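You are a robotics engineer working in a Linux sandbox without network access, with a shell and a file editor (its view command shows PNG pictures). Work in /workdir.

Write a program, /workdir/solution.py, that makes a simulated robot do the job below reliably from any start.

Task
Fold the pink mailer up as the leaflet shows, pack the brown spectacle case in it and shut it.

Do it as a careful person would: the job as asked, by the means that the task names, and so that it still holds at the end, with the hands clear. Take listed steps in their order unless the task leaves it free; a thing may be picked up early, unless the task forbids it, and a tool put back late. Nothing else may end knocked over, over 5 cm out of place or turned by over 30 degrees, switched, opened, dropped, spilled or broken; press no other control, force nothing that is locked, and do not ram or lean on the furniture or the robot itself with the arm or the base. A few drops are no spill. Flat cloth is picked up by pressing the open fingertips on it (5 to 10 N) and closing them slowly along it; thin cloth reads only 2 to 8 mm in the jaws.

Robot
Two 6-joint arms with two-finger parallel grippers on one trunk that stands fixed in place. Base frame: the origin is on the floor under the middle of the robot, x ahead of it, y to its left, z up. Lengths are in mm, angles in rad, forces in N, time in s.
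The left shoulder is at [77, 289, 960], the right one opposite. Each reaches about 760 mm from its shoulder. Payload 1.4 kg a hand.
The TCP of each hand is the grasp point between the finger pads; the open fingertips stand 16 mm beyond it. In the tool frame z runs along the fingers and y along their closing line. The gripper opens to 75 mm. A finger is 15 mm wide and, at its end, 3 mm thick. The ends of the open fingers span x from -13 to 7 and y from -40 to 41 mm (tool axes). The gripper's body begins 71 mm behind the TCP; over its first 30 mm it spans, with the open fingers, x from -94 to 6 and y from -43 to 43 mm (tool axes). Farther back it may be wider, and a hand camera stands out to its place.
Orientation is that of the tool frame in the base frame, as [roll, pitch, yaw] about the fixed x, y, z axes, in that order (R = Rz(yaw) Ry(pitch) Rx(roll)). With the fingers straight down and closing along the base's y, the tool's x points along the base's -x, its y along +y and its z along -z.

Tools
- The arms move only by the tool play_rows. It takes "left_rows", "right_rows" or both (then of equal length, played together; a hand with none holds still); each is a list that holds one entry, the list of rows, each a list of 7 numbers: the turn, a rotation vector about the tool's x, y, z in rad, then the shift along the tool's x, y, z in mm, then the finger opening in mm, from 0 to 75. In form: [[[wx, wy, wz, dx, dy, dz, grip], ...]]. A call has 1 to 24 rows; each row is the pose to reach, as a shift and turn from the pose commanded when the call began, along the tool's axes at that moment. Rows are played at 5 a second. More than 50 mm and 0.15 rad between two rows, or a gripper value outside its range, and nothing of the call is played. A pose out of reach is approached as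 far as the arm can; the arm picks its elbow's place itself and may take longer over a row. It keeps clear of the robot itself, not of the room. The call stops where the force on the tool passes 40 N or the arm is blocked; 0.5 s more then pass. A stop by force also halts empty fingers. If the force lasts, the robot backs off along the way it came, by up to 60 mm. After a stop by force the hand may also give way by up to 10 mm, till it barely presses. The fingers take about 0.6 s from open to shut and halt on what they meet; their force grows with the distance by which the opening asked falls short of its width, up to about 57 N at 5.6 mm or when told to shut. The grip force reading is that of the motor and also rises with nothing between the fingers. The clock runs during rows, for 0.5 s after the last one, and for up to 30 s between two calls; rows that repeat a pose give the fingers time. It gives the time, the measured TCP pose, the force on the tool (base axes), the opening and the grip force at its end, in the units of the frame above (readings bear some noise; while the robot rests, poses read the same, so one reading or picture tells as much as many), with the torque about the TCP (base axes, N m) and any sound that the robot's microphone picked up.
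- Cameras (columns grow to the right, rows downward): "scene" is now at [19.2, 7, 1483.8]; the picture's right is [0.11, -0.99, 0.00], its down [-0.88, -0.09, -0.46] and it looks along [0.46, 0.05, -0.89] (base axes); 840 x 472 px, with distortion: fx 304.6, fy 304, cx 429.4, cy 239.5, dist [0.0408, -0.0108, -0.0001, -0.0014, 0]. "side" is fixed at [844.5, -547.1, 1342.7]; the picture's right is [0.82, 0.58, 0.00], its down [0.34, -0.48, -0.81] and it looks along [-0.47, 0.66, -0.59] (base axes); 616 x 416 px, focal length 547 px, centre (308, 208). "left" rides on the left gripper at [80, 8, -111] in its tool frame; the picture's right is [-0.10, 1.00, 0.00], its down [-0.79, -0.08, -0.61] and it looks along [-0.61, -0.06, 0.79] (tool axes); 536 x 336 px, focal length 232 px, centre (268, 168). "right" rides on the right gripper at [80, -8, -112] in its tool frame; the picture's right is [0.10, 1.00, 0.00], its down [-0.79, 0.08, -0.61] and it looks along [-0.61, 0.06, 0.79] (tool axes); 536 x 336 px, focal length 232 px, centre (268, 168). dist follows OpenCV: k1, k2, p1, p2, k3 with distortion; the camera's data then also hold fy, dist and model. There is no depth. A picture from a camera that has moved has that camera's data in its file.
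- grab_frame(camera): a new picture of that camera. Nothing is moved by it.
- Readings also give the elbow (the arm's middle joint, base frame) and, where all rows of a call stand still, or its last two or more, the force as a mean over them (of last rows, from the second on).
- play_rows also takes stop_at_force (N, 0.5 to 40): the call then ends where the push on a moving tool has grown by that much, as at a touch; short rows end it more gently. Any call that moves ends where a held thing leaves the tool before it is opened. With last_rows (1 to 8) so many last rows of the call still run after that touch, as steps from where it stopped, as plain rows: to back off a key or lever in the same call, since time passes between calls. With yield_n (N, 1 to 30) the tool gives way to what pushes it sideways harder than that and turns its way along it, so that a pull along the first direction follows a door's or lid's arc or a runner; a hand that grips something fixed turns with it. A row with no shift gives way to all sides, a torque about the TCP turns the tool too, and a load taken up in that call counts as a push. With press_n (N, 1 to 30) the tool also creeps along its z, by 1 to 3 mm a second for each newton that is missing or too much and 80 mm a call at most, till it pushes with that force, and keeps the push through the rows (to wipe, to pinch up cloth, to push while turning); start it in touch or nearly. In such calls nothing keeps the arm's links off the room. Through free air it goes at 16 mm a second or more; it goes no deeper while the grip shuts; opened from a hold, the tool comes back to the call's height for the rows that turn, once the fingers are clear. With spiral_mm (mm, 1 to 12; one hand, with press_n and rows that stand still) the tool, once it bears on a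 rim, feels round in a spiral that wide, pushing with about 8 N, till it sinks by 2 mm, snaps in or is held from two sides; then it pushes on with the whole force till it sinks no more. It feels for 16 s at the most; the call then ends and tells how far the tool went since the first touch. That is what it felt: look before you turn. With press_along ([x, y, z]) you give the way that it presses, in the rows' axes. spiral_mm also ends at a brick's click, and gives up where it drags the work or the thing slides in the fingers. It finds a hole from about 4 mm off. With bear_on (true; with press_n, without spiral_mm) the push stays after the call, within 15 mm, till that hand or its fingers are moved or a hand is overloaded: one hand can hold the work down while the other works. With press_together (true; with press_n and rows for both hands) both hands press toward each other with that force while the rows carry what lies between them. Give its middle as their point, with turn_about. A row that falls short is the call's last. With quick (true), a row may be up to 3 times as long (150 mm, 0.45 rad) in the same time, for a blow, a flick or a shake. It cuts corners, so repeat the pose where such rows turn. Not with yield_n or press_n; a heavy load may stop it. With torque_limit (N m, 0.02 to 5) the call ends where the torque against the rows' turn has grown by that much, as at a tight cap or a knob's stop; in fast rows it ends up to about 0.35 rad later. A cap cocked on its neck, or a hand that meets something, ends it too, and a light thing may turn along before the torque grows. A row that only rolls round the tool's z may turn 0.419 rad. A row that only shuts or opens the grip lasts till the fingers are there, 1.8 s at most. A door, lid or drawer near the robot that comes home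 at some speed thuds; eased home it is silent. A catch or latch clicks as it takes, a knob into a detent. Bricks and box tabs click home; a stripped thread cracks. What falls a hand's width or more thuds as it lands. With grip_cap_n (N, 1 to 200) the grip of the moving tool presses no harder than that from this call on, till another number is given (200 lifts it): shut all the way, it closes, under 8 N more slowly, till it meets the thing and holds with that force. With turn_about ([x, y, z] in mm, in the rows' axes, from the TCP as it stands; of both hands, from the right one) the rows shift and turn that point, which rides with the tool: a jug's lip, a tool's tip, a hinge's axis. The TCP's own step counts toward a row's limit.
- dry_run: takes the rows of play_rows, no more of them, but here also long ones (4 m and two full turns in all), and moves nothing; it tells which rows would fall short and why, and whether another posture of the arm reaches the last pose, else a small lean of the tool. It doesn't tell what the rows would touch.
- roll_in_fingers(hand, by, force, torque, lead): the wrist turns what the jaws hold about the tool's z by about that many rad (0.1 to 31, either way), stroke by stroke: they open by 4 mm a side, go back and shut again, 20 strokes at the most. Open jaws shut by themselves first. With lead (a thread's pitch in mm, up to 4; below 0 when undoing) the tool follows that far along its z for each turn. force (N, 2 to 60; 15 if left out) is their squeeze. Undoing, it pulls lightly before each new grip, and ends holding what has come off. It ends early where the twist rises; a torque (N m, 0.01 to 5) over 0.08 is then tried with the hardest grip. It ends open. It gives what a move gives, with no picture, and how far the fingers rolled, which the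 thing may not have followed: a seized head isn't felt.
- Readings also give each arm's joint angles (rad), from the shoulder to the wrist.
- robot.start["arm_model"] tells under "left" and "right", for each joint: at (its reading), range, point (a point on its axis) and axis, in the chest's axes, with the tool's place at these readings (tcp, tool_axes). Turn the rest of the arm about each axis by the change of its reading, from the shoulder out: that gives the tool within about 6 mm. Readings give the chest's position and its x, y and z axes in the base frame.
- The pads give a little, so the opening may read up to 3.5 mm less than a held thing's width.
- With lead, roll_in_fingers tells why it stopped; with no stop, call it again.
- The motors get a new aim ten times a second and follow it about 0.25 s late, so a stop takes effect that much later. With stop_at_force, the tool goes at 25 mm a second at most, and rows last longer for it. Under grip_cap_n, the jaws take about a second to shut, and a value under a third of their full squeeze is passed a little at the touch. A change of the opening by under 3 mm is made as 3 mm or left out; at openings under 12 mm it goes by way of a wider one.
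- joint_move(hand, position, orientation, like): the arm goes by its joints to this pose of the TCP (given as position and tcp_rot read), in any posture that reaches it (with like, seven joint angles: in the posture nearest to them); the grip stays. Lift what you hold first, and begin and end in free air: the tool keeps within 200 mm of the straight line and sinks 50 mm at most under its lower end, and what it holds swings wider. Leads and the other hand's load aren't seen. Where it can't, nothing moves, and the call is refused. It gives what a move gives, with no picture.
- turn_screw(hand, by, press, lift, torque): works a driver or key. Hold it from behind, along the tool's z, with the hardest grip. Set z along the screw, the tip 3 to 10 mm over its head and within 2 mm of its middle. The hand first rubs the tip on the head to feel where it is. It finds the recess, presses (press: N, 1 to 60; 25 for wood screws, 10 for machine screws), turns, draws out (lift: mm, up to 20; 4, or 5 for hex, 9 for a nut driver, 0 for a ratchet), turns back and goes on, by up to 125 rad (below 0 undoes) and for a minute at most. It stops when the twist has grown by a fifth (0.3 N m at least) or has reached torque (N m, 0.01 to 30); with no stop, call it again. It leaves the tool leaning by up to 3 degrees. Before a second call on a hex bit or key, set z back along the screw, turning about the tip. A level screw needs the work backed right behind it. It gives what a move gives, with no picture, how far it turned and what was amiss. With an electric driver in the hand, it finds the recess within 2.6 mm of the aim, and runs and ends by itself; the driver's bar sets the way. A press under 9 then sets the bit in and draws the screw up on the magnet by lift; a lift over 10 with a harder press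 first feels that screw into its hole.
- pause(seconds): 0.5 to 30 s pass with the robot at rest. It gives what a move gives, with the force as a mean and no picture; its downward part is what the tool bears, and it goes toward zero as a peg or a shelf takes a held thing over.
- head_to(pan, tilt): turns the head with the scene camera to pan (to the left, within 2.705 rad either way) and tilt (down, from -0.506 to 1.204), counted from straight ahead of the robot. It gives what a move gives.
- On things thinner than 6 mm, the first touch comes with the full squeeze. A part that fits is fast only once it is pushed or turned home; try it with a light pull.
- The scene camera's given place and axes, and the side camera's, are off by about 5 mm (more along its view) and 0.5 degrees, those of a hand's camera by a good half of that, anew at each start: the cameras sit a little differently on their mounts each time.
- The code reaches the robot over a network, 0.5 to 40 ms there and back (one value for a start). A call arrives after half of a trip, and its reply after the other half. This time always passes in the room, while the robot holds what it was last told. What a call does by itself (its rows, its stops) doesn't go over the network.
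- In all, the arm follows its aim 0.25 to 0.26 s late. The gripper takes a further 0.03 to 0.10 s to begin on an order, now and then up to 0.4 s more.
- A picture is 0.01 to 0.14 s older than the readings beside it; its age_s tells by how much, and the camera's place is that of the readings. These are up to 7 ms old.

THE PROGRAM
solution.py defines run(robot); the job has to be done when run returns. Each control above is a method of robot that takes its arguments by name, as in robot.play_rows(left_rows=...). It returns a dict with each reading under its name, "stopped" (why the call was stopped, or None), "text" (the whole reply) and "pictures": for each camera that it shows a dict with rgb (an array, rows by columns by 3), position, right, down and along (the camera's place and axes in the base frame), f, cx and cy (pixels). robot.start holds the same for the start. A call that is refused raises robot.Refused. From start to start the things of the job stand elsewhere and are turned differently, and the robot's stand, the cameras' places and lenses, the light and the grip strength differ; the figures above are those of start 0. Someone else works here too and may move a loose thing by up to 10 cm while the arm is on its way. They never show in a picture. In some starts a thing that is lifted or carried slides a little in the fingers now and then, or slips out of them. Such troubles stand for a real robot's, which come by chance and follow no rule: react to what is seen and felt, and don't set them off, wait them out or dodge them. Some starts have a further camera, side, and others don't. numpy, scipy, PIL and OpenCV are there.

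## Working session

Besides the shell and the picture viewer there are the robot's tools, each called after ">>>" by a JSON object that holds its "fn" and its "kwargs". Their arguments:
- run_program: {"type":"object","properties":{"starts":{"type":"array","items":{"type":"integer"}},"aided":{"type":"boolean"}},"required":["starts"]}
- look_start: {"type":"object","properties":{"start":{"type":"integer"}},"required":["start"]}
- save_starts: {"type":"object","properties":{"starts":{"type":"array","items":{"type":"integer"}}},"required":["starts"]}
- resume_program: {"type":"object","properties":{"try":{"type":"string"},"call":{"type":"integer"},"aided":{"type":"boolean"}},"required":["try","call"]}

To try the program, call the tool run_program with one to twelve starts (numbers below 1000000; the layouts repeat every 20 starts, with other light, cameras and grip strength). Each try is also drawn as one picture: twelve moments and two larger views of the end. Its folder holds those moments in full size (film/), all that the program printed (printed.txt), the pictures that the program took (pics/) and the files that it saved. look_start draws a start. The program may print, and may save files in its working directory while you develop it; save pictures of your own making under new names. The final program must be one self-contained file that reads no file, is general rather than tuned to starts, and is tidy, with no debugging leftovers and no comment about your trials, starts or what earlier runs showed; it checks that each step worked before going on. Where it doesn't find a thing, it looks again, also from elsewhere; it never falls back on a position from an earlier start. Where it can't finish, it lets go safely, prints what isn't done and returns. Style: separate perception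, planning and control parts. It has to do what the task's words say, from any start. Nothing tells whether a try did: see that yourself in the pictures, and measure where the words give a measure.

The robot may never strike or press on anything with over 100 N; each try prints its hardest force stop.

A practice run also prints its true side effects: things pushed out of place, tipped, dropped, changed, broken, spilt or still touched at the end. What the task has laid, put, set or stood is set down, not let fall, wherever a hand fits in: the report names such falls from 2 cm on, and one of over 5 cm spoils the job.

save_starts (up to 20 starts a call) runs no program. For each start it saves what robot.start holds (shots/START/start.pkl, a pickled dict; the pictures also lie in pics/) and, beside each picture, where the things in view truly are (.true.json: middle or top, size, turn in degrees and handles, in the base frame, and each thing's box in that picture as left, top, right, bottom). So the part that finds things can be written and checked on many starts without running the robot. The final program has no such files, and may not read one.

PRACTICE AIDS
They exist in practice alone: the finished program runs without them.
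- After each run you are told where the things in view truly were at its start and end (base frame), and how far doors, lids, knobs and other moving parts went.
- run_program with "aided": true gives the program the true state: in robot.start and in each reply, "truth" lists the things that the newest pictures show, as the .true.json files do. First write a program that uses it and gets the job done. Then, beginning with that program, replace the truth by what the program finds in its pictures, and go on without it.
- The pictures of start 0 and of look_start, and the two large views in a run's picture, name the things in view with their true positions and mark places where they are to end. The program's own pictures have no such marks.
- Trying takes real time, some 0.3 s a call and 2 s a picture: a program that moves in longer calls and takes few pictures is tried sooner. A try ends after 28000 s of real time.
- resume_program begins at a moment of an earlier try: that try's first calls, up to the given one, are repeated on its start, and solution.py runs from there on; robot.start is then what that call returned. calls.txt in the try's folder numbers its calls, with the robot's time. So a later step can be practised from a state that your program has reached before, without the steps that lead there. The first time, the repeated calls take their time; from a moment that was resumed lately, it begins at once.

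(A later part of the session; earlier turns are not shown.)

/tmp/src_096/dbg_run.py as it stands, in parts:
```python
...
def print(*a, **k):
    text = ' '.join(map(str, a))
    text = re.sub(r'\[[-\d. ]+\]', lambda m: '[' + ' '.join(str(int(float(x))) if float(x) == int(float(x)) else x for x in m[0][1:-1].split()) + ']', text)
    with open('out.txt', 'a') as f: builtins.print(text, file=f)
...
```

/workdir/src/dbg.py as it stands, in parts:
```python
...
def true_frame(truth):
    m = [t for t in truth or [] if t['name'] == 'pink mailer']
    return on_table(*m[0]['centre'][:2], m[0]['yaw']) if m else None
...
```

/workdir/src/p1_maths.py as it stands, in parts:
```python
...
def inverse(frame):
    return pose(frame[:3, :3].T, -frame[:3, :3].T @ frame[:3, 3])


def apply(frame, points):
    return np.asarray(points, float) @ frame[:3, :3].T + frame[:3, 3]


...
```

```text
truly, parts that move: pink mailer left back ear turns from 90 (shut) to 0 (open) degrees: 0 at the start, -21.4 to 157.6 on the way, 89.5 at the end; pink mailer back wall turns from 90 (shut) to 0 (open) degrees: -0 at the start, -0.1 to 144.3 on the way, 91.3 at the end; pink mailer left lid wing turns from 90 (shut) to 0 (open) degrees: 0 at the start, 0 to 172 on the way, 97 at the end; pink mailer lid turns from 90 (shut) to 0 (open) degrees: -0 at the start, -4.3 to 91.1 on the way, 91.1 at the end; pink mailer left outer wall turns from 90 (shut) to 0 (open) degrees: -0 at the start, -2.5 to 90.5 on the way, 89.4 at the end; pink mailer left wall top turns from 90 (shut) to 0 (open) degrees: 0 at the start, 0 to 98.9 on the way, 90.3 at the end; pink mailer left inner wall turns from 90 (shut) to 0 (open) degrees: 0 at the start, 0 to 108 on the way, 88.9 at the end; pink mailer tuck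 flap turns from 90 (shut) to 0 (open) degrees: -0 at the start, -0 to 119.8 on the way, 88.4 at the end

start 84: the program ran to its end; ended at 1231 s after 702 calls; force stops 0; side effects: none; picture: runs/141_start84/film.png
truly, at the start (base frame, mm): pink mailer middle [247.0, 118.0, 741.0], turned -42.0 degrees; brown spectacle case middle [552.0, -35.0, 756.0], turned -73.0 degrees; pink mailer inside top [250.0, 121.0, 743.0], turned -42.0 degrees; pink mailer lid middle [356.0, 239.0, 741.0], turned to -0.0 degrees (shut 90.0, open 0.0); pink mailer back wall middle [302.0, 179.0, 741.0], turned to -0.0 degrees (shut 90.0, open 0.0); pink mailer left lid wing middle [279.0, 311.0, 741.0], turned to 0.0 degrees (shut 90.0, open 0.0); pink mailer left back ear middle [213.0, 258.0, 741.0], turned to 0.0 degrees (shut 90.0, open 0.0); pink mailer tuck flap middle [408.0, 295.0, 741.0], turned to -0.0 degrees (shut 90.0, open 0.0); pink mailer right lid wing middle [435.0, 169.0, 741.0], turned to 0.0 degrees (shut 90.0, open 0.0); pink mailer left outer wall middle [155.0, 202.0, 741.0], turned to -0.0 degrees (shut 90.0, open 0.0); pink mailer right back ear middle [390.0, 98.0, 741.0], turned to 0.0 degrees (shut 90.0, open 0.0); pink mailer left wall top middle [134.0, 221.0, 741.0], turned to 0.0 degrees (shut 90.0, open 0.0); pink mailer left inner wall middle [113.0, 240.0, 741.0], turned to 0.0 degrees (shut 90.0, open 0.0); pink mailer right outer wall middle [339.0, 35.0, 741.0], turned to -0.0 degrees (shut 90.0, open 0.0); pink mailer front wall middle [192.0, 58.0, 741.0], turned to 0.0 degrees (shut 90.0, open 0.0); leaflet middle [518.0, 439.0, 873.0], turned -47.0 degrees
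truly, at the end (base frame, mm): pink mailer middle [390.0, 7.0, 741.0], turned -87.0 degrees; brown spectacle case middle [397.0, 8.0, 759.0], turned -85.0 degrees; pink mailer inside top [394.0, 7.0, 743.0], turned -87.0 degrees; leaflet middle [518.0, 439.0, 873.0], turned -47.0 degrees; pink mailer left wall top middle [385.0, 102.0, 793.0], turned to 90.5 degrees (shut 90.0, open 0.0); pink mailer right wall top middle [396.0, -88.0, 793.0], turned to 89.4 degrees (shut 90.0, open 0.0); pink mailer right front ear middle [363.0, -90.0, 766.0], turned to 89.5 degrees (shut 90.0, open 0.0); pink mailer left outer wall middle [385.0, 105.0, 767.0], turned to 89.4 degrees (shut 90.0, open 0.0); pink mailer left inner wall middle [385.0, 98.0, 767.0], turned to 88.7 degrees (shut 90.0, open 0.0); pink mailer right outer wall middle [396.0, -92.0, 767.0], turned to 89.4 degrees (shut 90.0, open 0.0); pink mailer left lid wing middle [385.0, 90.0, 772.0], turned to 102.1 degrees (shut 90.0, open 0.0); pink mailer right inner wall middle [395.0, -85.0, 768.0], turned to 89.8 degrees (shut 90.0, open 0.0); pink mailer right lid wing middle [395.0, -78.0, 772.0], turned to 98.0 degrees (shut 90.0, open 0.0); pink mailer left back ear middle [416.0, 103.0, 765.0], turned to 89.5 degrees (shut 90.0, open 0.0); pink mailer right back ear middle [427.0, -87.0, 765.0], turned to 89.5 degrees (shut 90.0, open 0.0); pink mailer front wall middle [333.0, 4.0, 767.0], turned to 89.1 degrees (shut 90.0, open 0.0)
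truly, parts that move: pink mailer lid turns from 90 (shut) to 0 (open) degrees: -0 at the start, -3.5 to 91.1 on the way, 91.1 at the end; pink mailer back wall turns from 90 (shut) to 0 (open) degrees: -0 at the start, -0.1 to 143.3 on the way, 91.3 at the end; pink mailer left lid wing turns from 90 (shut) to 0 (open) degrees: 0 at the start, 0 to 172 on the way, 102.1 at the end; pink mailer left back ear turns from 90 (shut) to 0 (open) degrees: 0 at the start, -19 to 156.9 on the way, 89.5 at the end; pink mailer tuck flap turns from 90 (shut) to 0 (open) degrees: -0 at the start, -0 to 117.7 on the way, 88.4 at the end; pink mailer right lid wing turns from 90 (shut) to 0 (open) degrees: 0 at the start, 0 to 172 on the way, 98 at the end; pink mailer left outer wall turns from 90 (shut) to 0 (open) degrees: -0 at the start, -6.3 to 90.5 on the way, 89.4 at the end; pink mailer right back ear turns from 90 (shut) to 0 (open) degrees: 0 at the start, -5.8 to 155.5 on the way, 89.5 at the end
```

```bash
cd /workdir; awk '/>> level roll left/{p=1} p' runs/141_start78/out.txt | cut -c1-200 | sed -E 's/ (LO|LT|LI|LFE|LBE|RO|RT|RI|RFE|RBE)=[0-9]+//g'; echo; echo ==== 80; awk '/>> bend tuck/{p=1} p' runs/141_start80/out.txt | cut -c1-230 | sed -E 's/ (LO|LT|LI|LFE|LBE|RO|RT|RI|RFE|RBE)=[0-9]+//g' | head -90
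```

```text
>> level roll left 1
level   l tip [-96 0 50] err [-2 -2 -3] rot 1 f [-1 0 26] w0/40N box [-1 0 -1]
LOOK16 call 481 t838 at 437,-31,-69 moved [0 0 0] vs [0 0 1] 0.80 front=88 back=89 cpu2 ERR 
>> level roll right 1
level   r tip [93 -3 45] err [-1 -5 -8] rot 1 f [-2 0 24] w0/39N box [1 0 -1]
LOOK17 call 490 t856 at 437,-31,-69 moved [0 0 0] vs [1 0 1] 0.81 front=88 back=89 cpu2 ERR 
>> pack case 1
case [630 -279] 1 [640.0, -249.0, 756.0] 4.0
over    r tip [246 10 22] err [0 -4 -5] rot 1 f [0 -1 0] w53/30N box [-1 0 -1] 
over    r tip [233 -10 74] err [-3 -4 -7] rot 1 f [1 3 -1] w53/31N box [-1 0 -1] 
  ~~ box [-14, -91, 20] call 501 pack_case | bench.move("right", [seated.shifted(shift)], step=20)
over    r tip [22 -8 78] err [1 -2 -3] rot 1 f [0 -1 -1] w53/30N box [-14 -88 15] 
  ~~ box [-6, -254, 80] call 503 pack_case | seat_case(bench, seated)
down    r tip [19 17 19] err [-2 13 10] rot 2 f [0 0 11] w52/29N box [-20 -317 153] 
LOOK18 call 509 t891 at 471,322,-89 moved [-20 -319 155] vs [0 -3 1] 0.92 front=89 back=90 cpu6 ERR 
LOOK19 call 513 t902 at 468,321,-89 moved [0 1 -3] vs [0 -2 -1] 0.87 front=89 back=90 cpu2 ERR 
>> pack case 2
case [444 -17] -74 [440.0, 0.0, 756.0] 109.0
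over    r tip [229 5 20] err [3 -5 -8] rot 1 f [0 -2 -1] w52/30N box [0 2 1] 
over    r tip [220 -17 67] err [4 -7 -15] rot 2 f [-1 1 -2] w52/30N box [0 2 1] 
pack_case: the right hand can't reach its place
LOOK20 call 531 t928 at 469,320,-89 moved [0 1 1] vs [0 -1 0] 0.88 front=89 back=90 cpu2 ERR 
>> pack case 3
case [474 100] 75 [460.0, 119.0, 756.0] 78.0
over    r tip [232 3 15] err [5 -8 -12] rot 2 f [1 -1 -1] w52/31N box [0 1 0] 
over    r tip [219 -14 71] err [2 -5 -11] rot 2 f [-1 3 -2] w52/31N box [0 1 0] 
pack_case: the right hand can't reach its place
LOOK21 call 548 t953 at 469,320,-89 moved [0 0 0] vs [0 -1 0] 0.87 front=89 back=90 cpu2 ERR 
>> pack case 4
case [460 106] -84 [448.0, 123.0, 756.0] 102.0
over    r tip [231 3 18] err [5 -6 -11] rot 2 f [-4 3 -2] w52/30N box [0 1 0] 
over    r tip [219 -17 72] err [4 -6 -11] rot 2 f [1 0 -2] w52/29N box [0 1 0] 
pack_case: the right hand can't reach its place
LOOK22 call 565 t978 at 469,320,-89 moved [0 0 0] vs [0 -1 0] 0.87 front=89 back=90 cpu2 ERR 
>> pack case 5
case [456 101] 89 [443.0, 119.0, 756.0] 92.0
over    r tip [224 4 27] err [0 -4 -4] rot 1 f [-4 4 -1] w53/28N box [0 1 0] 
over    r tip [215 -17 75] err [2 -4 -10] rot 1 f [-1 0 -1] w53/28N box [0 1 0] 
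pack_case: the right hand can't reach its place
LOOK23 call 582 t1004 at 469,320,-89 moved [0 0 0] vs [0 -1 0] 0.89 front=89 back=90 cpu2 ERR 
TROUBLE the step 'pack case' doesn't succeed

==== 80
>> bend tuck 1
bend    l tip [-23 41 179] err [-1 -8 -3] rot 2 f [1 1 6] w2/30N box [0 0 0] lid=6 tuck=11
bend    l tip [-23 37 177] err [-1 -7 -2] rot 2 f [0 0 6] w2/30N box [-1 0 1] tuck=26
bend    l tip [-23 37 175] err [-1 -4 -1] rot 1 f [-2 -2 8] w2/30N box [-1 0 1] tuck=43
bend    l tip [-22 36 171] err [0 -2 -1] rot 0 f [0 -2 5] w2/30N box [-1 1 4] tuck=58
bend    l tip [-23 34 167] err [-1 -2 -1] rot 0 f [-1 -2 5] w2/30N box [-1 1 4] tuck=72
bend    l tip [-21 43 178] err [1 -1 -1] rot 1 f [-1 -2 0] w2/30N box [-1 2 3] tuck=34
free    l tip [-61 16 216] err [1 0 2] rot 0 f [1 1 1] w40/0N box [-1 2 3] lid=1
LOOK23 call 599 t1043 at 397,-3,-86 moved [0 3 5] vs [0 0 2] 0.85 front=89 back=89 tuck=34 LW=98 RW=98 cpu2 ERR LW+8
packed [5 8 19] 1 seen [4 9 0]
>> crease lid 1
  ~~ box [1, 3, 18] call 604 crease_lid | bench.move("right", ways, step=8)
lower   r tip [9 -74 59] err [-1 -7 -2] rot 2 f [0 0 3] w0/44N box [2 0 14] lid=42 tuck=42
LOOK24 call 609 t1064 at 412,-2,-84 moved [2 0 15] vs [0 0 1] 0.86 front=89 back=91 lid=31 tuck=34 LW=98 RW=98 cpu4 ERR 
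>> crease lid 2
  ~~ box [-1, -13, 26] call 613 crease_lid | bench.move("right", ways, step=8)
lower   r tip [-1 -17 92] err [-11 10 25] rot 4 f [3 -3 12] w0/40N box [-1 -13 25] lid=65 tuck=34
LOOK25 call 618 t1083 at 437,13,-85 moved [-1 -13 26] vs [0 1 1] 0.88 front=89 back=91 lid=35 tuck=34 LW=98 RW=98 cpu4 ERR tuck+7
>> carry tray 1
  ~~ box [-2, 4, -18] call 622 carry_tray | bench.move_both(**{side: ways[-1:] for side, ways in clasps.items()})
  ~~ box [0, 7, -19] call 623 carry_tray | bench.move_both(**{side: ways[-1:] for side, ways in clasps.items()})
carried l tip [-100 7 26] err [3 2 3] rot 1 f [-7 2 -3] w0/33N box [0 0 1] lid=30
carried r tip [99 2 23] err [-4 -3 0] rot 1 f [5 1 -2] w0/38N box [0 0 1] 
LOOK26 call 628 t1106 at 399,-1,-87 moved [0 1 1] vs [0 1 1] 0.83 front=89 back=90 lid=35 tuck=34 LW=98 RW=98 cpu2 ERR 
>> fold tuck 1
  ~~ box [-1, 1, -8] call 631 fold_tuck | hook_lid(bench, hook[0])
  ~~ box [-1, 0, -10] call 634 fold_tuck | bench.chase(left=hook[:1] * 2 + hook, right=fold[0].offsets([0, -6, 4]
  .l [10 29 80] err [0 0 -1] F1+0 box [-2 -1 -18] back=91 lid=43
  .l [10 29 79] err [0 0 -1] F1+0 box [-2 -1 -18] tuck=36
  .l [10 30 82] err [1 1 1] F1+0 box [-2 -1 -18] lid=42 tuck=46
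  .r [-4 -78 95] err [0 -8 -1] F1+0 box [-2 -1 -18] 
  .l [12 31 82] err [2 3 2] F2+0 box [-1 -1 -17] tuck=63
  .r [-5 -74 87] err [1 -4 -2] F2+0 box [-1 -1 -17] 
  ~~ box [6, -3, 13] call 638 fold_tuck | bench.chase(left=hook[:1] * 2 + hook, right=fold[0].offsets([0, -6, 4]
  .l [14 23 82] err [-2 9 2] F3+0 box [4 -4 -4] lid=44 tuck=64
  .r [-6 -76 77] err [3 4 -4] F3+1 box [4 -4 -4] 
bent    r tip [-5 -81 77] err [3 -15 -6] rot 4 f [1 -7 3] w0/37N box [4 -4 -4] lid=44 tuck=64
  ~~ box [0, -3, 10] call 639 fold_tuck | bench.move_both(right=[*back, fold[1].shifted([0, -15, 0])], left=[hoo
LOOK27 call 645 t1137 at 405,6,-83 moved [4 -7 7] vs [1 1 1] 0.88 front=89 back=91 lid=35 tuck=34 LW=98 RW=98 cpu4 ERR 
>> fold tuck 2
  ~~ box [0, 0, -10] call 648 fold_tuck | hook_lid(bench, hook[0])
  ~~ box [-1, 0, -7] call 651 fold_tuck | bench.chase(left=hook[:1] * 2 + hook, right=fold[0].offsets([0, -6, 4]
  .l [9 32 78] err [0 3 -3] F1+0 box [-2 0 -18] front=90 lid=41
  .l [10 30 81] err [0 1 0] F1+0 box [-2 0 -18] lid=40 tuck=37
  .l [12 32 81] err [2 4 1] F1+0 box [-2 -1 -17] lid=39 tuck=48
  .r [-5 -76 95] err [-1 -5 -1] F1+0 box [-2 -1 -17] 
  ~~ box [3, 0, 9] call 654 fold_tuck | bench.chase(left=hook[:1] * 2 + hook, right=fold[0].offsets([0, -6, 4]
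  .l [12 28 82] err [1 9 2] F2+0 box [1 0 -9] lid=40 tuck=59
  .r [-7 -75 85] err [2 2 -3] F2+0 box [1 0 -9] 
  .l [12 29 83] err [1 10 3] F3+0 box [1 0 -9] tuck=71
  .r [-7 -70 77] err [3 5 -3] F3+1 box [1 0 -9] 
bent    r tip [-5 -79 77] err [3 -15 -5] rot 4 f [2 -7 3] w0/37N box [1 0 -9] lid=40 tuck=71
  ~~ box [2, -4, 10] call 656 fold_tuck | bench.move_both(right=[*back, fold[1].shifted([0, -15, 0])], left=[hoo
LOOK28 call 662 t1170 at 407,10,-79 moved [4 -4 2] vs [0 1 2] 0.89 front=89 back=90 lid=35 tuck=36 LW=98 RW=98 cpu2 ERR 
>> fold tuck 3
  ~~ box [-2, 1, -14] call 665 fold_tuck | hook_lid(bench, hook[0])
  .l [8 31 79] err [-1 1 -1] F1+0 box [-2 -1 -19] back=91 lid=40
  .l [10 30 83] err [1 3 3] F1+0 box [-1 0 -16] lid=38 tuck=38
  .l [11 32 83] err [2 6 2] F1+0 box [-1 0 -15] tuck=46
  .r [-6 -76 95] err [0 -3 -1] F1+0 box [-1 0 -15] 
  ~~ box [6, -1, 9] call 671 fold_tuck | bench.chase(left=hook[:1] * 2 + hook, right=fold[0].offsets([0, -6, 4]
  .l [12 28 83] err [-1 11 2] F2+0 box [4 -1 -7] lid=40 tuck=52
  .r [-9 -76 86] err [3 4 -2] F2+0 box [4 -1 -7] 
  .l [12 27 82] err [0 11 2] F3+0 box [4 -1 -7] tuck=64
  .r [-8 -75 77] err [4 2 -3] F3+1 box [4 -1 -7] 
bent    r tip [-4 -82 77] err [4 -15 -5] rot 4 f [2 -9 2] w0/44N box [4 -1 -7] tuck=64
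  ~~ box [1, -3, 7] call 673 fold_tuck | bench.move_both(right=[*back, fold[1].shifted([0, -15, 0])], left=[hoo
LOOK29 call 679 t1201 at 408,13,-75 moved [4 -3 2] vs [0 1 2] 0.88 front=89 back=90 lid=35 tuck=36 LW=98 RW=98 cpu4 ERR 
>> carry tray 1
  ~~ box [-5, 1, -3] call 683 carry_tray | bench.move_both(**{side: ways[-1:] for side, ways in clasps.items()})
  ~~ box [-5, 3, -5] call 684 carry_tray | bench.move_both(**{side: ways[-1:] for side, ways in clasps.items()})
  ~~ box [-3, 5, -3] call 685 carry_tray | bench.move_both(**{side: ways[-1:] for side, ways in clasps.items()})
carried l tip [-103 8 24] err [0 2 1] rot 0 f [-6 -1 1] w0/29N box [0 -2 -2] lid=31 tuck=36
carried r tip [97 0 24] err [-6 -5 0] rot 2 f [6 1 -3] w0/44N box [0 -2 -2] 
LOOK30 call 690 t1224 at 396,1,-87 moved [0 -1 -2] vs [0 1 1] 0.87 front=89 back=90 lid=35 tuck=36 LW=98 RW=98 cpu2 ERR 
>> fold tuck 4
  ~~ box [-1, 1, -13] call 693 fold_tuck | hook_lid(bench, hook[0])
  ~~ box [-1, 0, -6] call 696 fold_tuck | bench.chase(left=hook[:1] * 2 + hook, right=fold[0].offsets([0, -6, 4]
  .l [8 30 79] err [-2 0 -1] F1+0 box [-2 -1 -19] back=91 lid=41
  ~~ box [2, -1, 5] call 697 fold_tuck | bench.chase(left=hook[:1] * 2 + hook, right=fold[0].offsets([0, -6, 4]
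  .l [13 28 83] err [2 3 3] F1+0 box [0 -2 -14] tuck=38
  .l [12 30 82] err [0 5 2] F1+0 box [0 -2 -14] tuck=46
  .r [-7 -76 94] err [-1 -2 -1] F1+0 box [0 -2 -14] 
  .l [13 29 81] err [2 7 1] F2+0 box [1 -1 -11] tuck=55
  .r [-7 -75 88] err [1 0 0] F2+0 box [1 -1 -11] 
  ~~ box [2, 1, 4] call 700 fold_tuck | bench.chase(left=hook[:1] * 2 + hook, right=fold[0].offsets([0, -6, 4]
  .l [13 29 82] err [2 9 2] F3+0 box [2 -1 -10] tuck=69
  .r [-7 -71 78] err [2 2 -2] F3+1 box [2 -1 -10] 
bent    r tip [-6 -81 78] err [0 -14 -3] rot 3 f [0 -8 2] w0/41N box [2 -1 -10] lid=40 tuck=69
  ~~ box [2, -3, 11] call 701 fold_tuck | bench.move_both(right=[*back, fold[1].shifted([0, -15, 0])], left=[hoo
```

```bash
cd /workdir/src; awk '/^def on_lid/{p=1} p' p5_plan.py; sed -n 90,121p p6_control.py; cd ..; ./step 141_start72 'crease lid 1' 150;  ./step 141_start72 'fold tuck 1' 110; for r in runs/139_* runs/141_*; do grep -A3 -m1 '>> crease lid 1' $r/out.txt | grep -E "^lower|^LOOK" | sed -E 's/ (LO|LT|LI|LFE|LBE|RO|RT|RI|RFE|RBE|LW|RW|front|back)=[0-9]+//g; s/call.*moved//; s/cpu.*//' | tr '\n' ' ' | cut -c1-190; echo; done
```

```text
def on_lid(folds, x, y):
    """A place on the outside of the lid or its tuck flap."""
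    panel = "tuck" if y > PANELS["tuck"][1][1] else "lid"
    return apply(panel_poses({"back": 90, **folds})[NAMES.index(panel)], [x, y, -BOARD / 2])


LID_AJAR = 58


def lid_crease_ways(rests):
    """The right hand takes the lid down where a push is steep enough not to slide the mailer.

    That is on the tuck flap while the lid stands upright, and on its own edge if it leans already.
    """
    keys = [(-5, 0, 33, 25, 25, 0), (6, 8, 32, 24, 28, 0.7), (20, 12, 30, 21, 33, 0.9),
            (42, 10, 25, 16, 38, 0.9), (60, 10, 21, 12, 40, 1), (81, 10, 17, 8, 40, 1)]
    ways, leaning = [], rests["lid"] > 18
    for lid, bent, radius, back, lean, force in through(keys, 9):
        folds = {"lid": lid, "tuck": rests["tuck"] + bent}
        push = turn(X, min(lid + folds["tuck"], 90)) @ -Y * force
        if leaning:
            radius = np.interp(lid - rests["lid"], [2, 37], [-1, -26])
            push = -Z * 3 * (lid > rests["lid"] + 2)
        if lid > rests["lid"] - (7 if leaning else 12):
            matrix = turn(X, back) @ flanking("right", lean)
            ways.append(at(matrix, on_lid(folds, 10, 217.5 + radius), TIP_EDGE, force=push))
    return ways


def lid_way(lid, force, radius=56):
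    """The left hand bears on the lid."""
    down = turn(X, lid) @ -Y
    return at(flanking("left", 50), on_lid({"lid": lid}, -10, 107.5 + radius), TIP_EDGE,
              force=down * force, drive=down)


def hook_way(lid, force, backing=0.0, slack=0.0):
    """One finger of the left hand backs the mailer, and the other one bears on the lid, but for the slack."""
    front, rear = on_lid({"lid": lid}, 10, 161), np.array([10, 58.5, 41])
    opening = min(np.linalg.norm(rear - front) / cos(16) + slack, OPEN)
    matrix = turn(X, bearing((rear - front)[1:])) @ turn(Z, 16) @ flanking("left", 57)
    down = turn(X, lid) @ -Y
    return at(matrix, front, TIP_EDGE - Y * (opening / 2 - slack), opening,
              force=down * force - Y * backing, drive=down)


def tuck_crease_ways(rests):
    """Both hands' ways: the back of the right one's fingers takes the tuck flap in by its edge."""
    lefts, rights = [], []
    for tuck in (*np.linspace(rests["tuck"], 128, 10), 128):
        slope, force = LID_AJAR + tuck, np.interp(tuck - rests["tuck"], [-5, 45], [0, 5.5])
        edge = on_lid({"lid": LID_AJAR, "tuck": tuck}, -8, 262.5)
        lean = np.interp(slope, [135, 160, 188], [2, 14, 30])
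        depth, push = min(12, edge[2] - 62), turn(X, lean - 24) @ Y
        tip = edge - Z * depth - Y * (2.5 + depth * np.interp(slope, [135, 175], [0.3, -0.1]))
        matrix = turn(X, lean) @ flanking("right", 45)
        rights.append(at(matrix, tip, TIP_EDGE, force=push * force, drive=push))
        bearing_down = np.interp(slope, [110, 188], [0.8, 4.5])
        lefts.append(hook_way(LID_AJAR + 2, bearing_down, 0.8 * force - 0.35 * bearing_down))
    return lefts, rights


def tuck_in_ways(rests):
    """Both hands' ways: the right one's tip takes the tuck flap in by its face and rides down with it.

    The tip keeps its hold at first only while the lid springs against it, so the hook bears late.
    """
    lefts, rights, bent = [], [], rests["tuck"]
    keys = [(48, bent - 12, 11, 20), (55, bent + 3, 11, 20), (62, bent + 12, 11, 22), (62, 82, 11, 26),
            (60, 92, 10, 30), (58, 101, 4, 32), (57, 110, 0, 32), *[(56, 119, 0, 32)] * 3,
            (62, 119, 0, 32), (67, 119, 0, 34), (71, 117, 0, 36), (73, 112, 0, 38), (73, 102, 0, 40)]
    for lid, tuck, slack, back in keys:
        way = folding({**rests, "back": 90}, {"lid": lid, "tuck": tuck}, "tuck", (-8, 248),
                      turn(X, back) @ flanking("right", 35), TIP_EDGE - Y * 2.5)
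        rights.append(way if tuck > bent else way.eased())
        backing = max(way.force[1] - 1.5, 0)
        lefts.append(hook_way(59, 0, backing, slack) if slack else hook_way(lid + 2, 1.5, backing))
    return lefts, rights


def packing_frame(table, farther):
    """Where on the table the tray is packed and shut: near by, its lid pointing away."""
    footing = [(70, -35, 0), (-70, -35, 0)]
    for step in range(0, 150, 5):
        x, y = 398 + farther + step / 4, step
        frame = on_table(x, y, bearing([x, y]) * 0.5 - 87)
        if least_margin(table, apply(frame, footing)) > max(45 - step / 2, 20):
            return frame
    raise Trouble("there is no room on the table to pack the mailer")
    def chase(self, frame, paths, most=20):
        """Follows both hands' ways one by one, aiming beyond them by how far each hand lags.

        The left hand backs the work. Where it gives way along the frame's y, the right one
        follows, and that one also pushes harder as it lags. Returns whether the backing held.
        """
        lead, extra = {side: np.zeros(3) for side in paths}, dict.fromkeys(paths, 0.0)
        for stage, ways in enumerate(zip(*paths.values())):
            ways = dict(zip(paths, ways))
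            self.follow(frame, {side: [way.shifted(lead[side]).pushing(way.force + way.drive * extra[side])]
                                for side, way in ways.items()}, 6)
            lags = {side: self.lag(side, frame, way) + way.force * self.FLEX for side, way in ways.items()}
            for side, way in ways.items():
                lag = lags[side] - lags["left"] * Y
                lead[side] += 0.6 * lag
                lead[side] *= most / max(np.linalg.norm(lead[side]), most)
                if side == "right" and way.force @ way.drive > 2:
                    extra[side] = np.clip(extra[side] + 0.13 * lag @ way.drive, -3, 6)
                self.on_step(side, frame, way, extra[side])
            if stage > 3 and (ways["left"].force * self.FLEX - lags["left"]) @ Y > 6.5:
                return False
        return True

    def on_step(self, *a): pass

    def grip(self, side, opening, cap=200, rows=3):
        self.play({side: [(self.goal[side], self.load[side], opening)] * rows}, grip_cap_n=cap)

    def dwell(self, seconds):
        """Holds still, so that a bent crease takes more of a set."""
        self.reading = self.robot.pause(seconds=seconds)

>> crease lid 1
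lower   r tip [10 -76 58] err [0 -9 -3] rot 2 f [0 -1 2] w0/38N box [0 0 1] tuck=45 lid=76
LOOK25 call 629 t1096 at 409,20,-86 moved [0 -1 4] vs [0 2 0] 0.86 front=89 back=91 lid=39 tuck=33 LO=90 LT=91 LI=88 LFE=90 LBE=90 LW=97 RO=90 RT=91 R
>> fold tuck 1
  .l [11 13 82] err [0 2 2] F1+0 box [0 -2 0] lid=53 back=91 front=90
  .l [12 13 82] err [1 2 2] F1+0 box [0 -2 0] lid=54
  .l [12 13 81] err [0 2 1] F1+0 box [0 -2 0] lid=55
  .r [-6 -83 97] err [0 5 0] F1+0 box [0 -2 0] 
  .l [11 9 80] err [0 -2 0] F2+0 box [0 -2 0] tuck=37 lid=58
  .r [-6 -86 88] err [1 1 -1] F2+0 box [0 -2 0] 
  .l [12 8 80] err [1 -3 -1] F3+0 box [0 -2 0] tuck=45 lid=59
  .r [-5 -85 78] err [1 -1 -3] F3-0 box [0 -2 0] 
  .l [13 7 79] err [0 -3 -1] F4+0 box [0 -2 1] tuck=50
  .r [-4 -83 73] err [1 -2 -1] F4+0 box [0 -2 1] 
  ~~ box [2, -4, 4] call 641 fold_tuck | bench.chase(left=hook[:1] * 2 + hook, right=fold[0].offsets([0, -6, 4
  .l [12 5 79] err [-1 -3 -2] F5+0 box [1 -2 3] tuck=60 lid=60
  .r [-4 -81 64] err [3 -2 -3] F5+1 box [1 -2 3] 
  .l [11 4 78] err [-2 -2 -2] F5+0 box [2 -2 5] tuck=71 RO=90
  .r [-3 -73 58] err [5 0 -5] F6+1 box [2 -2 5] 
  ~~ box [1, 0, 5] call 643 fold_tuck | bench.chase(left=hook[:1] * 2 + hook, right=fold[0].offsets([0, -6, 4]
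  .l [11 5 81] err [-1 3 0] F5+0 box [2 -2 8] tuck=79 lid=58 RO=89
  .r [-3 -65 57] err [6 3 -5] F6+2 box [2 -2 8] 
  .l [16 5 85] err [3 6 4] F6+0 box [1 -3 12] tuck=89 lid=55 RO=90
  .r [-3 -56 60] err [3 7 -2] F6+2 box [1 -3 12] 
  .l [17 5 87] err [4 6 7] F6+0 box [1 -3 12] tuck=104 lid=52
  .r [-3 -42 60] err [3 13 -2] F6+2 box [1 -3 12] 
  .l [15 7 86] err [2 8 6] F6+0 box [1 -3 12] tuck=113 lid=51
  .r [-3 -34 60] err [3 13 -2] F6+2 box [1 -3 12] 
bent    r tip [-5 -22 60] err [15 2 -13] rot 4 f [1 -5 -3] w0/43N box [1 -3 12] tuck=113 lid=51
LOOK26 call 653 t1135 at 413,23,-84 moved [1 -2 4] vs [0 1 0] 0.84 front=89 back=91 lid=39 tuck=56 LO=90 LT=91
lower   r tip [6 -73 60] err [-4 -6 0] rot 2 f [-1 -1 2] w0/43N box [1 -2 1] lid=76 tuck=42 LOOK24  [1 -1 2] vs [0 1 0] 0.83 lid=39 tuck=32  

lower   r tip [9 -77 58] err [-1 -10 -3] rot 2 f [1 -2 2] w0/40N box [0 0 0] tuck=46 lid=76 LOOK24  [0 1 5] vs [1 1 1] 0.82 lid=38 tuck=33  

lower   r tip [11 -75 57] err [1 -8 -4] rot 2 f [1 0 2] w0/43N box [0 0 1] tuck=47 lid=76 LOOK25  [1 1 6] vs [0 1 1] 0.80 lid=39 tuck=34  

lower   r tip [8 -73 58] err [-2 -7 -2] rot 2 f [1 -2 3] w0/38N box [-1 0 -1] lid=78 tuck=42 LOOK23  [0 -1 1] vs [1 -1 1] 0.81 lid=40 tuck=33  

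lower   r tip [10 -76 57] err [0 -10 -3] rot 2 f [1 -2 2] w0/40N box [0 1 -2] tuck=44 lid=78 

lower   r tip [9 -74 58] err [-1 -8 -2] rot 2 f [1 -1 2] w0/42N box [0 -1 -1] tuck=45 lid=78 LOOK23  [0 -2 3] vs [0 0 0] 0.80 lid=40 tuck=34  

lower   r tip [10 -75 57] err [0 -9 -3] rot 2 f [0 -1 1] w0/46N box [-1 -1 -2] tuck=44 lid=78 LOOK25  [0 -1 3] vs [1 1 3] 0.88 lid=40 tuck=33  

lower   r tip [11 -75 55] err [1 -10 -4] rot 2 f [2 -2 3] w0/39N box [0 0 2] tuck=46 lid=78 LOOK23  [1 1 6] vs [0 1 2] 0.83 lid=40 tuck=34  

lower   r tip [10 -73 57] err [0 -6 -4] rot 2 f [1 -1 2] w0/39N box [0 -1 1] lid=79 tuck=42 LOOK22  [0 0 3] vs [0 0 0] 0.81 lid=40 tuck=32  

lower   r tip [11 -76 59] err [1 -9 -3] rot 2 f [0 0 2] w0/39N box [-1 0 -5] lid=80 tuck=39 

lower   r tip [10 -76 58] err [0 -9 -3] rot 2 f [0 -1 2] w0/38N box [0 0 1] tuck=45 lid=76 LOOK25  [0 -1 4] vs [0 2 0] 0.86 lid=39 tuck=33  

lower   r tip [7 -72 62] err [-3 -5 0] rot 2 f [0 -1 2] w0/45N box [0 -1 -1] lid=76 tuck=43 LOOK26  [0 -1 1] vs [0 0 0] 0.76 lid=38 tuck=33  

lower   r tip [8 -73 57] err [-2 -7 -3] rot 2 f [1 -2 2] w0/40N box [1 -1 -1] lid=79 tuck=43 LOOK25  [0 0 4] vs [0 1 2] 0.81 lid=40 tuck=33  

lower   r tip [11 -75 57] err [1 -9 -4] rot 2 f [1 -2 3] w0/34N box [0 1 0] lid=75 tuck=48 LOOK25  [0 -1 5] vs [0 0 2] 0.85 lid=38 tuck=35  


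lower   r tip [9 -74 57] err [-1 -7 -3] rot 2 f [0 -1 2] w0/43N box [0 -1 -8] tuck=40 lid=81 LOOK25  [-1 -2 -6] vs [0 0 0] 0.85 lid=41 tuck=33  

lower   r tip [9 -74 59] err [-1 -7 -2] rot 2 f [0 0 3] w0/44N box [2 0 14] lid=42 tuck=42 LOOK24  [2 0 15] vs [0 0 1] 0.86 lid=31 tuck=34  

lower   r tip [7 -72 59] err [-3 -6 -2] rot 2 f [0 -2 1] w0/41N box [-1 -1 -4] lid=79 tuck=43 

lower   r tip [9 -75 56] err [-1 -8 -4] rot 2 f [0 -1 3] w0/41N box [1 1 -1] tuck=42 lid=79 LOOK26  [0 -1 5] vs [0 0 0] 0.86 lid=41 tuck=33  

lower   r tip [9 -75 58] err [-1 -8 -3] rot 2 f [0 0 2] w0/44N box [0 1 -5] tuck=42 lid=79 

lower   r tip [7 -72 59] err [-3 -6 -1] rot 2 f [0 -3 3] w0/40N box [0 -1 -5] lid=80 tuck=39 LOOK25  [0 -1 -7] vs [0 -1 -2] 0.76 lid=41 tuck=33  

lower   r tip [7 -72 59] err [-3 -6 0] rot 1 f [1 -3 2] w0/36N box [-2 -1 -4] lid=79 tuck=40 LOOK25  [-2 0 -5] vs [0 1 -1] 0.79 lid=41 tuck=33  
```

```bash
cd /workdir/src; cat > x_c.py <<'E'
def main(robot):
    T={}
    for c in robot.start.get('pictures',{}) or {}: pass
    for c in ('scene','side','left','right'):
        try: r=robot.grab_frame(camera=c)
        except Exception as e: print(c,e); continue
        cv2.imwrite(f'now_{c}.png', r['pictures'][c]['rgb'][...,::-1])
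        for t in r['truth']: T[t['name']]=t
    F=true_frame(list(T.values()))
    for n,t in T.items(): print(n, apply(inverse(F),t['centre']).round(), t.get('now',''), {k:v for k,v in t.items() if 'case' in n and k not in('name','box')})
E
./mk x_c.py; sed -n '497,504p' ../runs/141_start78/calls.txt;  sed -n '600,616p' ../runs/141_start80/calls.txt
```

```text
497 871.6 s play_rows
498 872.5 s play_rows
499 876.9 s play_rows
500 878.1 s play_rows
501 880.8 s play_rows
502 881.7 s play_rows
503 883.8 s play_rows
504 884.9 s play_rows
600 1047.9 s play_rows
601 1049.4 s play_rows
602 1050.5 s play_rows
603 1055.9 s play_rows
604 1057.7 s play_rows
605 1060.8 s play_rows
606 1063.7 s play_rows
607 1063.7 s grab_frame
608 1063.7 s grab_frame
609 1063.8 s grab_frame
610 1070.5 s play_rows
611 1072.3 s play_rows
612 1073.4 s play_rows
613 1077.5 s play_rows
614 1080.6 s play_rows
615 1083.4 s play_rows
616 1083.4 s grab_frame
```

>>> {"fn": "resume_program", "kwargs": {"try": "141_start80", "call": 613, "aided": true}}

```text
start 80: the program ran to its end; ended at 1078 s after 4 calls; force stops 0; side effects: sale mailer lid is still touched; picture: runs/142_start80/film.png
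truly, at the start (base frame, mm): pink mailer middle [401.0, 27.0, 741.0], turned -80.0 degrees; brown spectacle case middle [606.0, -123.0, 756.0], turned -175.0 degrees; pink mailer inside top [405.0, 28.0, 743.0], turned -80.0 degrees; pink mailer left front ear middle [301.0, 131.0, 741.0], turned to -0.0 degrees (shut 90.0, open 0.0); pink mailer right front ear middle [342.0, -105.0, 741.0], turned to -0.0 degrees (shut 90.0, open 0.0); pink mailer front wall middle [321.0, 13.0, 741.0], turned to 0.0 degrees (shut 90.0, open 0.0); pink mailer left outer wall middle [380.0, 149.0, 741.0], turned to -0.0 degrees (shut 90.0, open 0.0); pink mailer right wall top middle [428.0, -123.0, 741.0], turned to 0.0 degrees (shut 90.0, open 0.0); pink mailer right outer wall middle [423.0, -95.0, 741.0], turned to -0.0 degrees (shut 90.0, open 0.0); pink mailer right inner wall middle [433.0, -151.0, 741.0], turned to 0.0 degrees (shut 90.0, open 0.0); pink mailer left wall top middle [375.0, 178.0, 741.0], turned to 0.0 degrees (shut 90.0, open 0.0); pink mailer left inner wall middle [370.0, 206.0, 741.0], turned to 0.0 degrees (shut 90.0, open 0.0); pink mailer left back ear middle [460.0, 159.0, 741.0], turned to 0.0 degrees (shut 90.0, open 0.0); pink mailer right back ear middle [501.0, -77.0, 741.0], turned to 0.0 degrees (shut 90.0, open 0.0); pink mailer back wall middle [482.0, 41.0, 741.0], turned to -0.0 degrees (shut 90.0, open 0.0); pink mailer left lid wing middle [544.0, 159.0, 741.0], turned to 0.0 degrees (shut 90.0, open 0.0)
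truly, at the end (base frame, mm): pink mailer middle [426.0, 2.0, 741.0], turned -87.0 degrees; pink mailer tuck flap middle [359.0, -2.0, 833.0], turned to 34.4 degrees (shut 90.0, open 0.0); pink mailer lid middle [431.0, 2.0, 815.0], turned to 64.7 degrees (shut 90.0, open 0.0); pink mailer front wall middle [369.0, -1.0, 767.0], turned to 90.0 degrees (shut 90.0, open 0.0); pink mailer right lid wing middle [426.0, -83.0, 799.0], turned to 98.5 degrees (shut 90.0, open 0.0); pink mailer right wall top middle [431.0, -93.0, 793.0], turned to 88.3 degrees (shut 90.0, open 0.0); pink mailer right outer wall middle [431.0, -97.0, 767.0], turned to 89.4 degrees (shut 90.0, open 0.0); pink mailer back wall middle [482.0, 5.0, 767.0], turned to 91.4 degrees (shut 90.0, open 0.0); pink mailer left wall top middle [421.0, 97.0, 792.0], turned to 90.9 degrees (shut 90.0, open 0.0); pink mailer left inner wall middle [421.0, 93.0, 767.0], turned to 88.3 degrees (shut 90.0, open 0.0); pink mailer left outer wall middle [421.0, 100.0, 767.0], turned to 89.5 degrees (shut 90.0, open 0.0); leaflet middle [679.0, 277.0, 873.0], turned -44.0 degrees
truly, parts that move: pink mailer left front ear turns from 90 (shut) to 0 (open) degrees: -0 at the start, -75.9 to 170.9 on the way, 89.5 at the end; pink mailer right front ear turns from 90 (shut) to 0 (open) degrees: -0 at the start, -71.1 to 148.7 on the way, 89.5 at the end; pink mailer front wall turns from 90 (shut) to 0 (open) degrees: 0 at the start, 0 to 160.2 on the way, 90 at the end; pink mailer left outer wall turns from 90 (shut) to 0 (open) degrees: -0 at the start, -4.5 to 90.5 on the way, 89.5 at the end; pink mailer right wall top turns from 90 (shut) to 0 (open) degrees: 0 at the start, -0.1 to 91.4 on the way, 88.3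 at the end; pink mailer right outer wall turns from 90 (shut) to 0 (open) degrees: -0 at the start, -0.1 to 90.7 on the way, 89.4 at the end; pink mailer right inner wall turns from 90 (shut) to 0 (open) degrees: 0 at the start, -0.2 to 116.2 on the way, 90.9 at the end; pink mailer left wall top turns from 90 (shut) to 0 (open) degrees: 0 at the start, -0.1 to 99 on the way, 90.9 at the end
```

>>> {"fn": "resume_program", "kwargs": {"try": "141_start78", "call": 500, "aided": true}}

```text
start 78: the program ran to its end; ended at 878 s after 4 calls; force stops 0; side effects: sold case is still touched; picture: runs/143_start78/film.png
truly, at the start (base frame, mm): pink mailer middle [421.0, -32.0, 741.0], turned -55.0 degrees; brown spectacle case middle [726.0, -74.0, 756.0], turned 23.0 degrees; pink mailer inside top [424.0, -29.0, 743.0], turned -55.0 degrees; pink mailer left inner wall middle [317.0, 117.0, 741.0], turned to 0.0 degrees (shut 90.0, open 0.0); pink mailer left wall top middle [333.0, 94.0, 741.0], turned to 0.0 degrees (shut 90.0, open 0.0); pink mailer left outer wall middle [350.0, 70.0, 741.0], turned to -0.0 degrees (shut 90.0, open 0.0); pink mailer left front ear middle [286.0, 20.0, 741.0], turned to -0.0 degrees (shut 90.0, open 0.0); pink mailer left back ear middle [419.0, 112.0, 741.0], turned to 0.0 degrees (shut 90.0, open 0.0); pink mailer front wall middle [354.0, -79.0, 741.0], turned to -0.0 degrees (shut 90.0, open 0.0); pink mailer right front ear middle [423.0, -176.0, 741.0], turned to -0.0 degrees (shut 90.0, open 0.0); pink mailer left lid wing middle [495.0, 149.0, 741.0], turned to 0.0 degrees (shut 90.0, open 0.0); pink mailer back wall middle [488.0, 15.0, 741.0], turned to -0.0 degrees (shut 90.0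, open 0.0); pink mailer right outer wall middle [492.0, -133.0, 741.0], turned to -0.0 degrees (shut 90.0, open 0.0); pink mailer lid middle [554.0, 61.0, 741.0], turned to -0.0 degrees (shut 90.0, open 0.0); pink mailer right wall top middle [509.0, -157.0, 741.0], turned to 0.0 degrees (shut 90.0, open 0.0); pink mailer right inner wall middle [525.0, -180.0, 741.0], turned to 0.0 degrees (shut 90.0, open 0.0)
truly, at the end (base frame, mm): pink mailer middle [434.0, -13.0, 741.0], turned -67.0 degrees; brown spectacle case middle [508.0, -203.0, 813.0], turned 110.0 degrees; pink mailer inside top [438.0, -11.0, 743.0], turned -67.0 degrees; pink mailer right wall top middle [472.0, -100.0, 793.0], turned to 89.3 degrees (shut 90.0, open 0.0); pink mailer right lid wing middle [528.0, -87.0, 849.0], turned to 1.3 degrees (shut 90.0, open 0.0); pink mailer right outer wall middle [473.0, -103.0, 767.0], turned to 89.4 degrees (shut 90.0, open 0.0); pink mailer right inner wall middle [470.0, -97.0, 768.0], turned to 89.9 degrees (shut 90.0, open 0.0); pink mailer lid middle [486.0, 10.0, 847.0], turned to 0.5 degrees (shut 90.0, open 0.0); pink mailer front wall middle [382.0, -36.0, 767.0], turned to 89.3 degrees (shut 90.0, open 0.0); pink mailer back wall middle [486.0, 10.0, 767.0], turned to 89.3 degrees (shut 90.0, open 0.0); pink mailer tuck flap middle [487.0, 10.0, 924.0], turned to 0.0 degrees (shut 90.0, open 0.0); pink mailer left wall top middle [396.0, 74.0, 793.0], turned to 89.9 degrees (shut 90.0, open 0.0); pink mailer left inner wall middle [397.0, 71.0, 767.0], turned to 89.3 degrees (shut 90.0, open 0.0); pink mailer left back ear middle [425.0, 87.0, 766.0], turned to 89.5 degrees (shut 90.0, open 0.0); pink mailer left outer wall middle [395.0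, 77.0, 767.0], turned to 89.4 degrees (shut 90.0, open 0.0); pink mailer left lid wing middle [444.0, 106.0, 849.0], turned to 1.4 degrees (shut 90.0, open 0.0)
truly, parts that move: pink mailer left inner wall turns from 90 (shut) to 0 (open) degrees: 0 at the start, 0 to 106.3 on the way, 89.3 at the end; pink mailer left wall top turns from 90 (shut) to 0 (open) degrees: 0 at the start, -0.3 to 99.1 on the way, 89.9 at the end; pink mailer left outer wall turns from 90 (shut) to 0 (open) degrees: -0 at the start, -1.7 to 90.5 on the way, 89.4 at the end; pink mailer left front ear turns from 90 (shut) to 0 (open) degrees: -0 at the start, -77.9 to 168.8 on the way, 89.5 at the end; pink mailer left back ear turns from 90 (shut) to 0 (open) degrees: 0 at the start, -18.2 to 154 on the way, 89.5 at the end; pink mailer front wall turns from 90 (shut) to 0 (open) degrees: -0 at the start, -0 to 160.8 on the way, 89.3 at the end; pink mailer right front ear turns from 90 (shut) to 0 (open) degrees: -0 at the start, -73.1 to 160.1 on the way, 89.5 at the end; pink mailer left lid wing turns from 90 (shut) to 0 (open) degrees: 0 at the start, 0 to 14.3 on the way, 1.4 at the end
```

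```bash
cd /workdir; grep -i case runs/142_start80/out.txt runs/143_start78/out.txt | cut -c1-300; grep -i "wing\|lid" runs/142_start80/out.txt; ls runs/142_start80/*.png runs/143_start78/*.png; python3 - <<'E'
import cv2,numpy as np,glob
rows=[]
for r in ('142_start80','143_start78'):
    ims=[]
    for c in ('scene','side','right'):
        f=f'runs/{r}/now_{c}.png'
        if not glob.glob(f): ims.append(np.zeros((400,530,3),np.uint8)); continue
        im=cv2.imread(f)
        if c=='scene': im=im[170:370,330:595]
        if c=='side': h,w=im.shape[:2]; im=im[h//2-130:h//2+130,w//2-170:w//2+175]
        ims.append(cv2.resize(im,(530,400),interpolation=cv2.INTER_CUBIC))
    rows.append(np.hstack(ims))
cv2.imwrite('/tmp/m.png',np.vstack(rows))
E
```

```text
runs/142_start80/out.txt:brown spectacle case [5 6 19]  {'centre': [432.0, -3.0, 759.0], 'size': [150.0, 52.0, 32.0], 'yaw': -86.0, 'tilt': 0, 'foot_top_z': [743.0, 775.0]}
runs/142_start80/out.txt:TROUBLE Traceback (most recent call last):   File "solution.py", line 2688, in run     try: main(robot)          ~~~~^^^^^^^   File "solution.py", line 2700, in main     for n,t in T.items(): print(n, apply(inverse(F),t['centre']).round(), t.get('now',''), {k:v for k,v in t.
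runs/143_start78/out.txt:brown spectacle case [204 -6 73]  {'centre': [508.0, -203.0, 813.0], 'size': [150.0, 52.0, 32.0], 'yaw': 110.0, 'tilt': 12, 'foot_top_z': [792.0, 834.0]}
runs/143_start78/out.txt:TROUBLE Traceback (most recent call last):   File "solution.py", line 2688, in run     try: main(robot)          ~~~~^^^^^^^   File "solution.py", line 2700, in main     for n,t in T.items(): print(n, apply(inverse(F),t['centre']).round(), t.get('now',''), {k:v for k,v in t.
runs/142_start80/film.png
runs/142_start80/now_left.png
runs/142_start80/now_right.png
runs/142_start80/now_scene.png
runs/142_start80/now_side.png
runs/143_start78/film.png
runs/143_start78/now_left.png
runs/143_start78/now_right.png
runs/143_start78/now_scene.png
runs/143_start78/now_side.png
```

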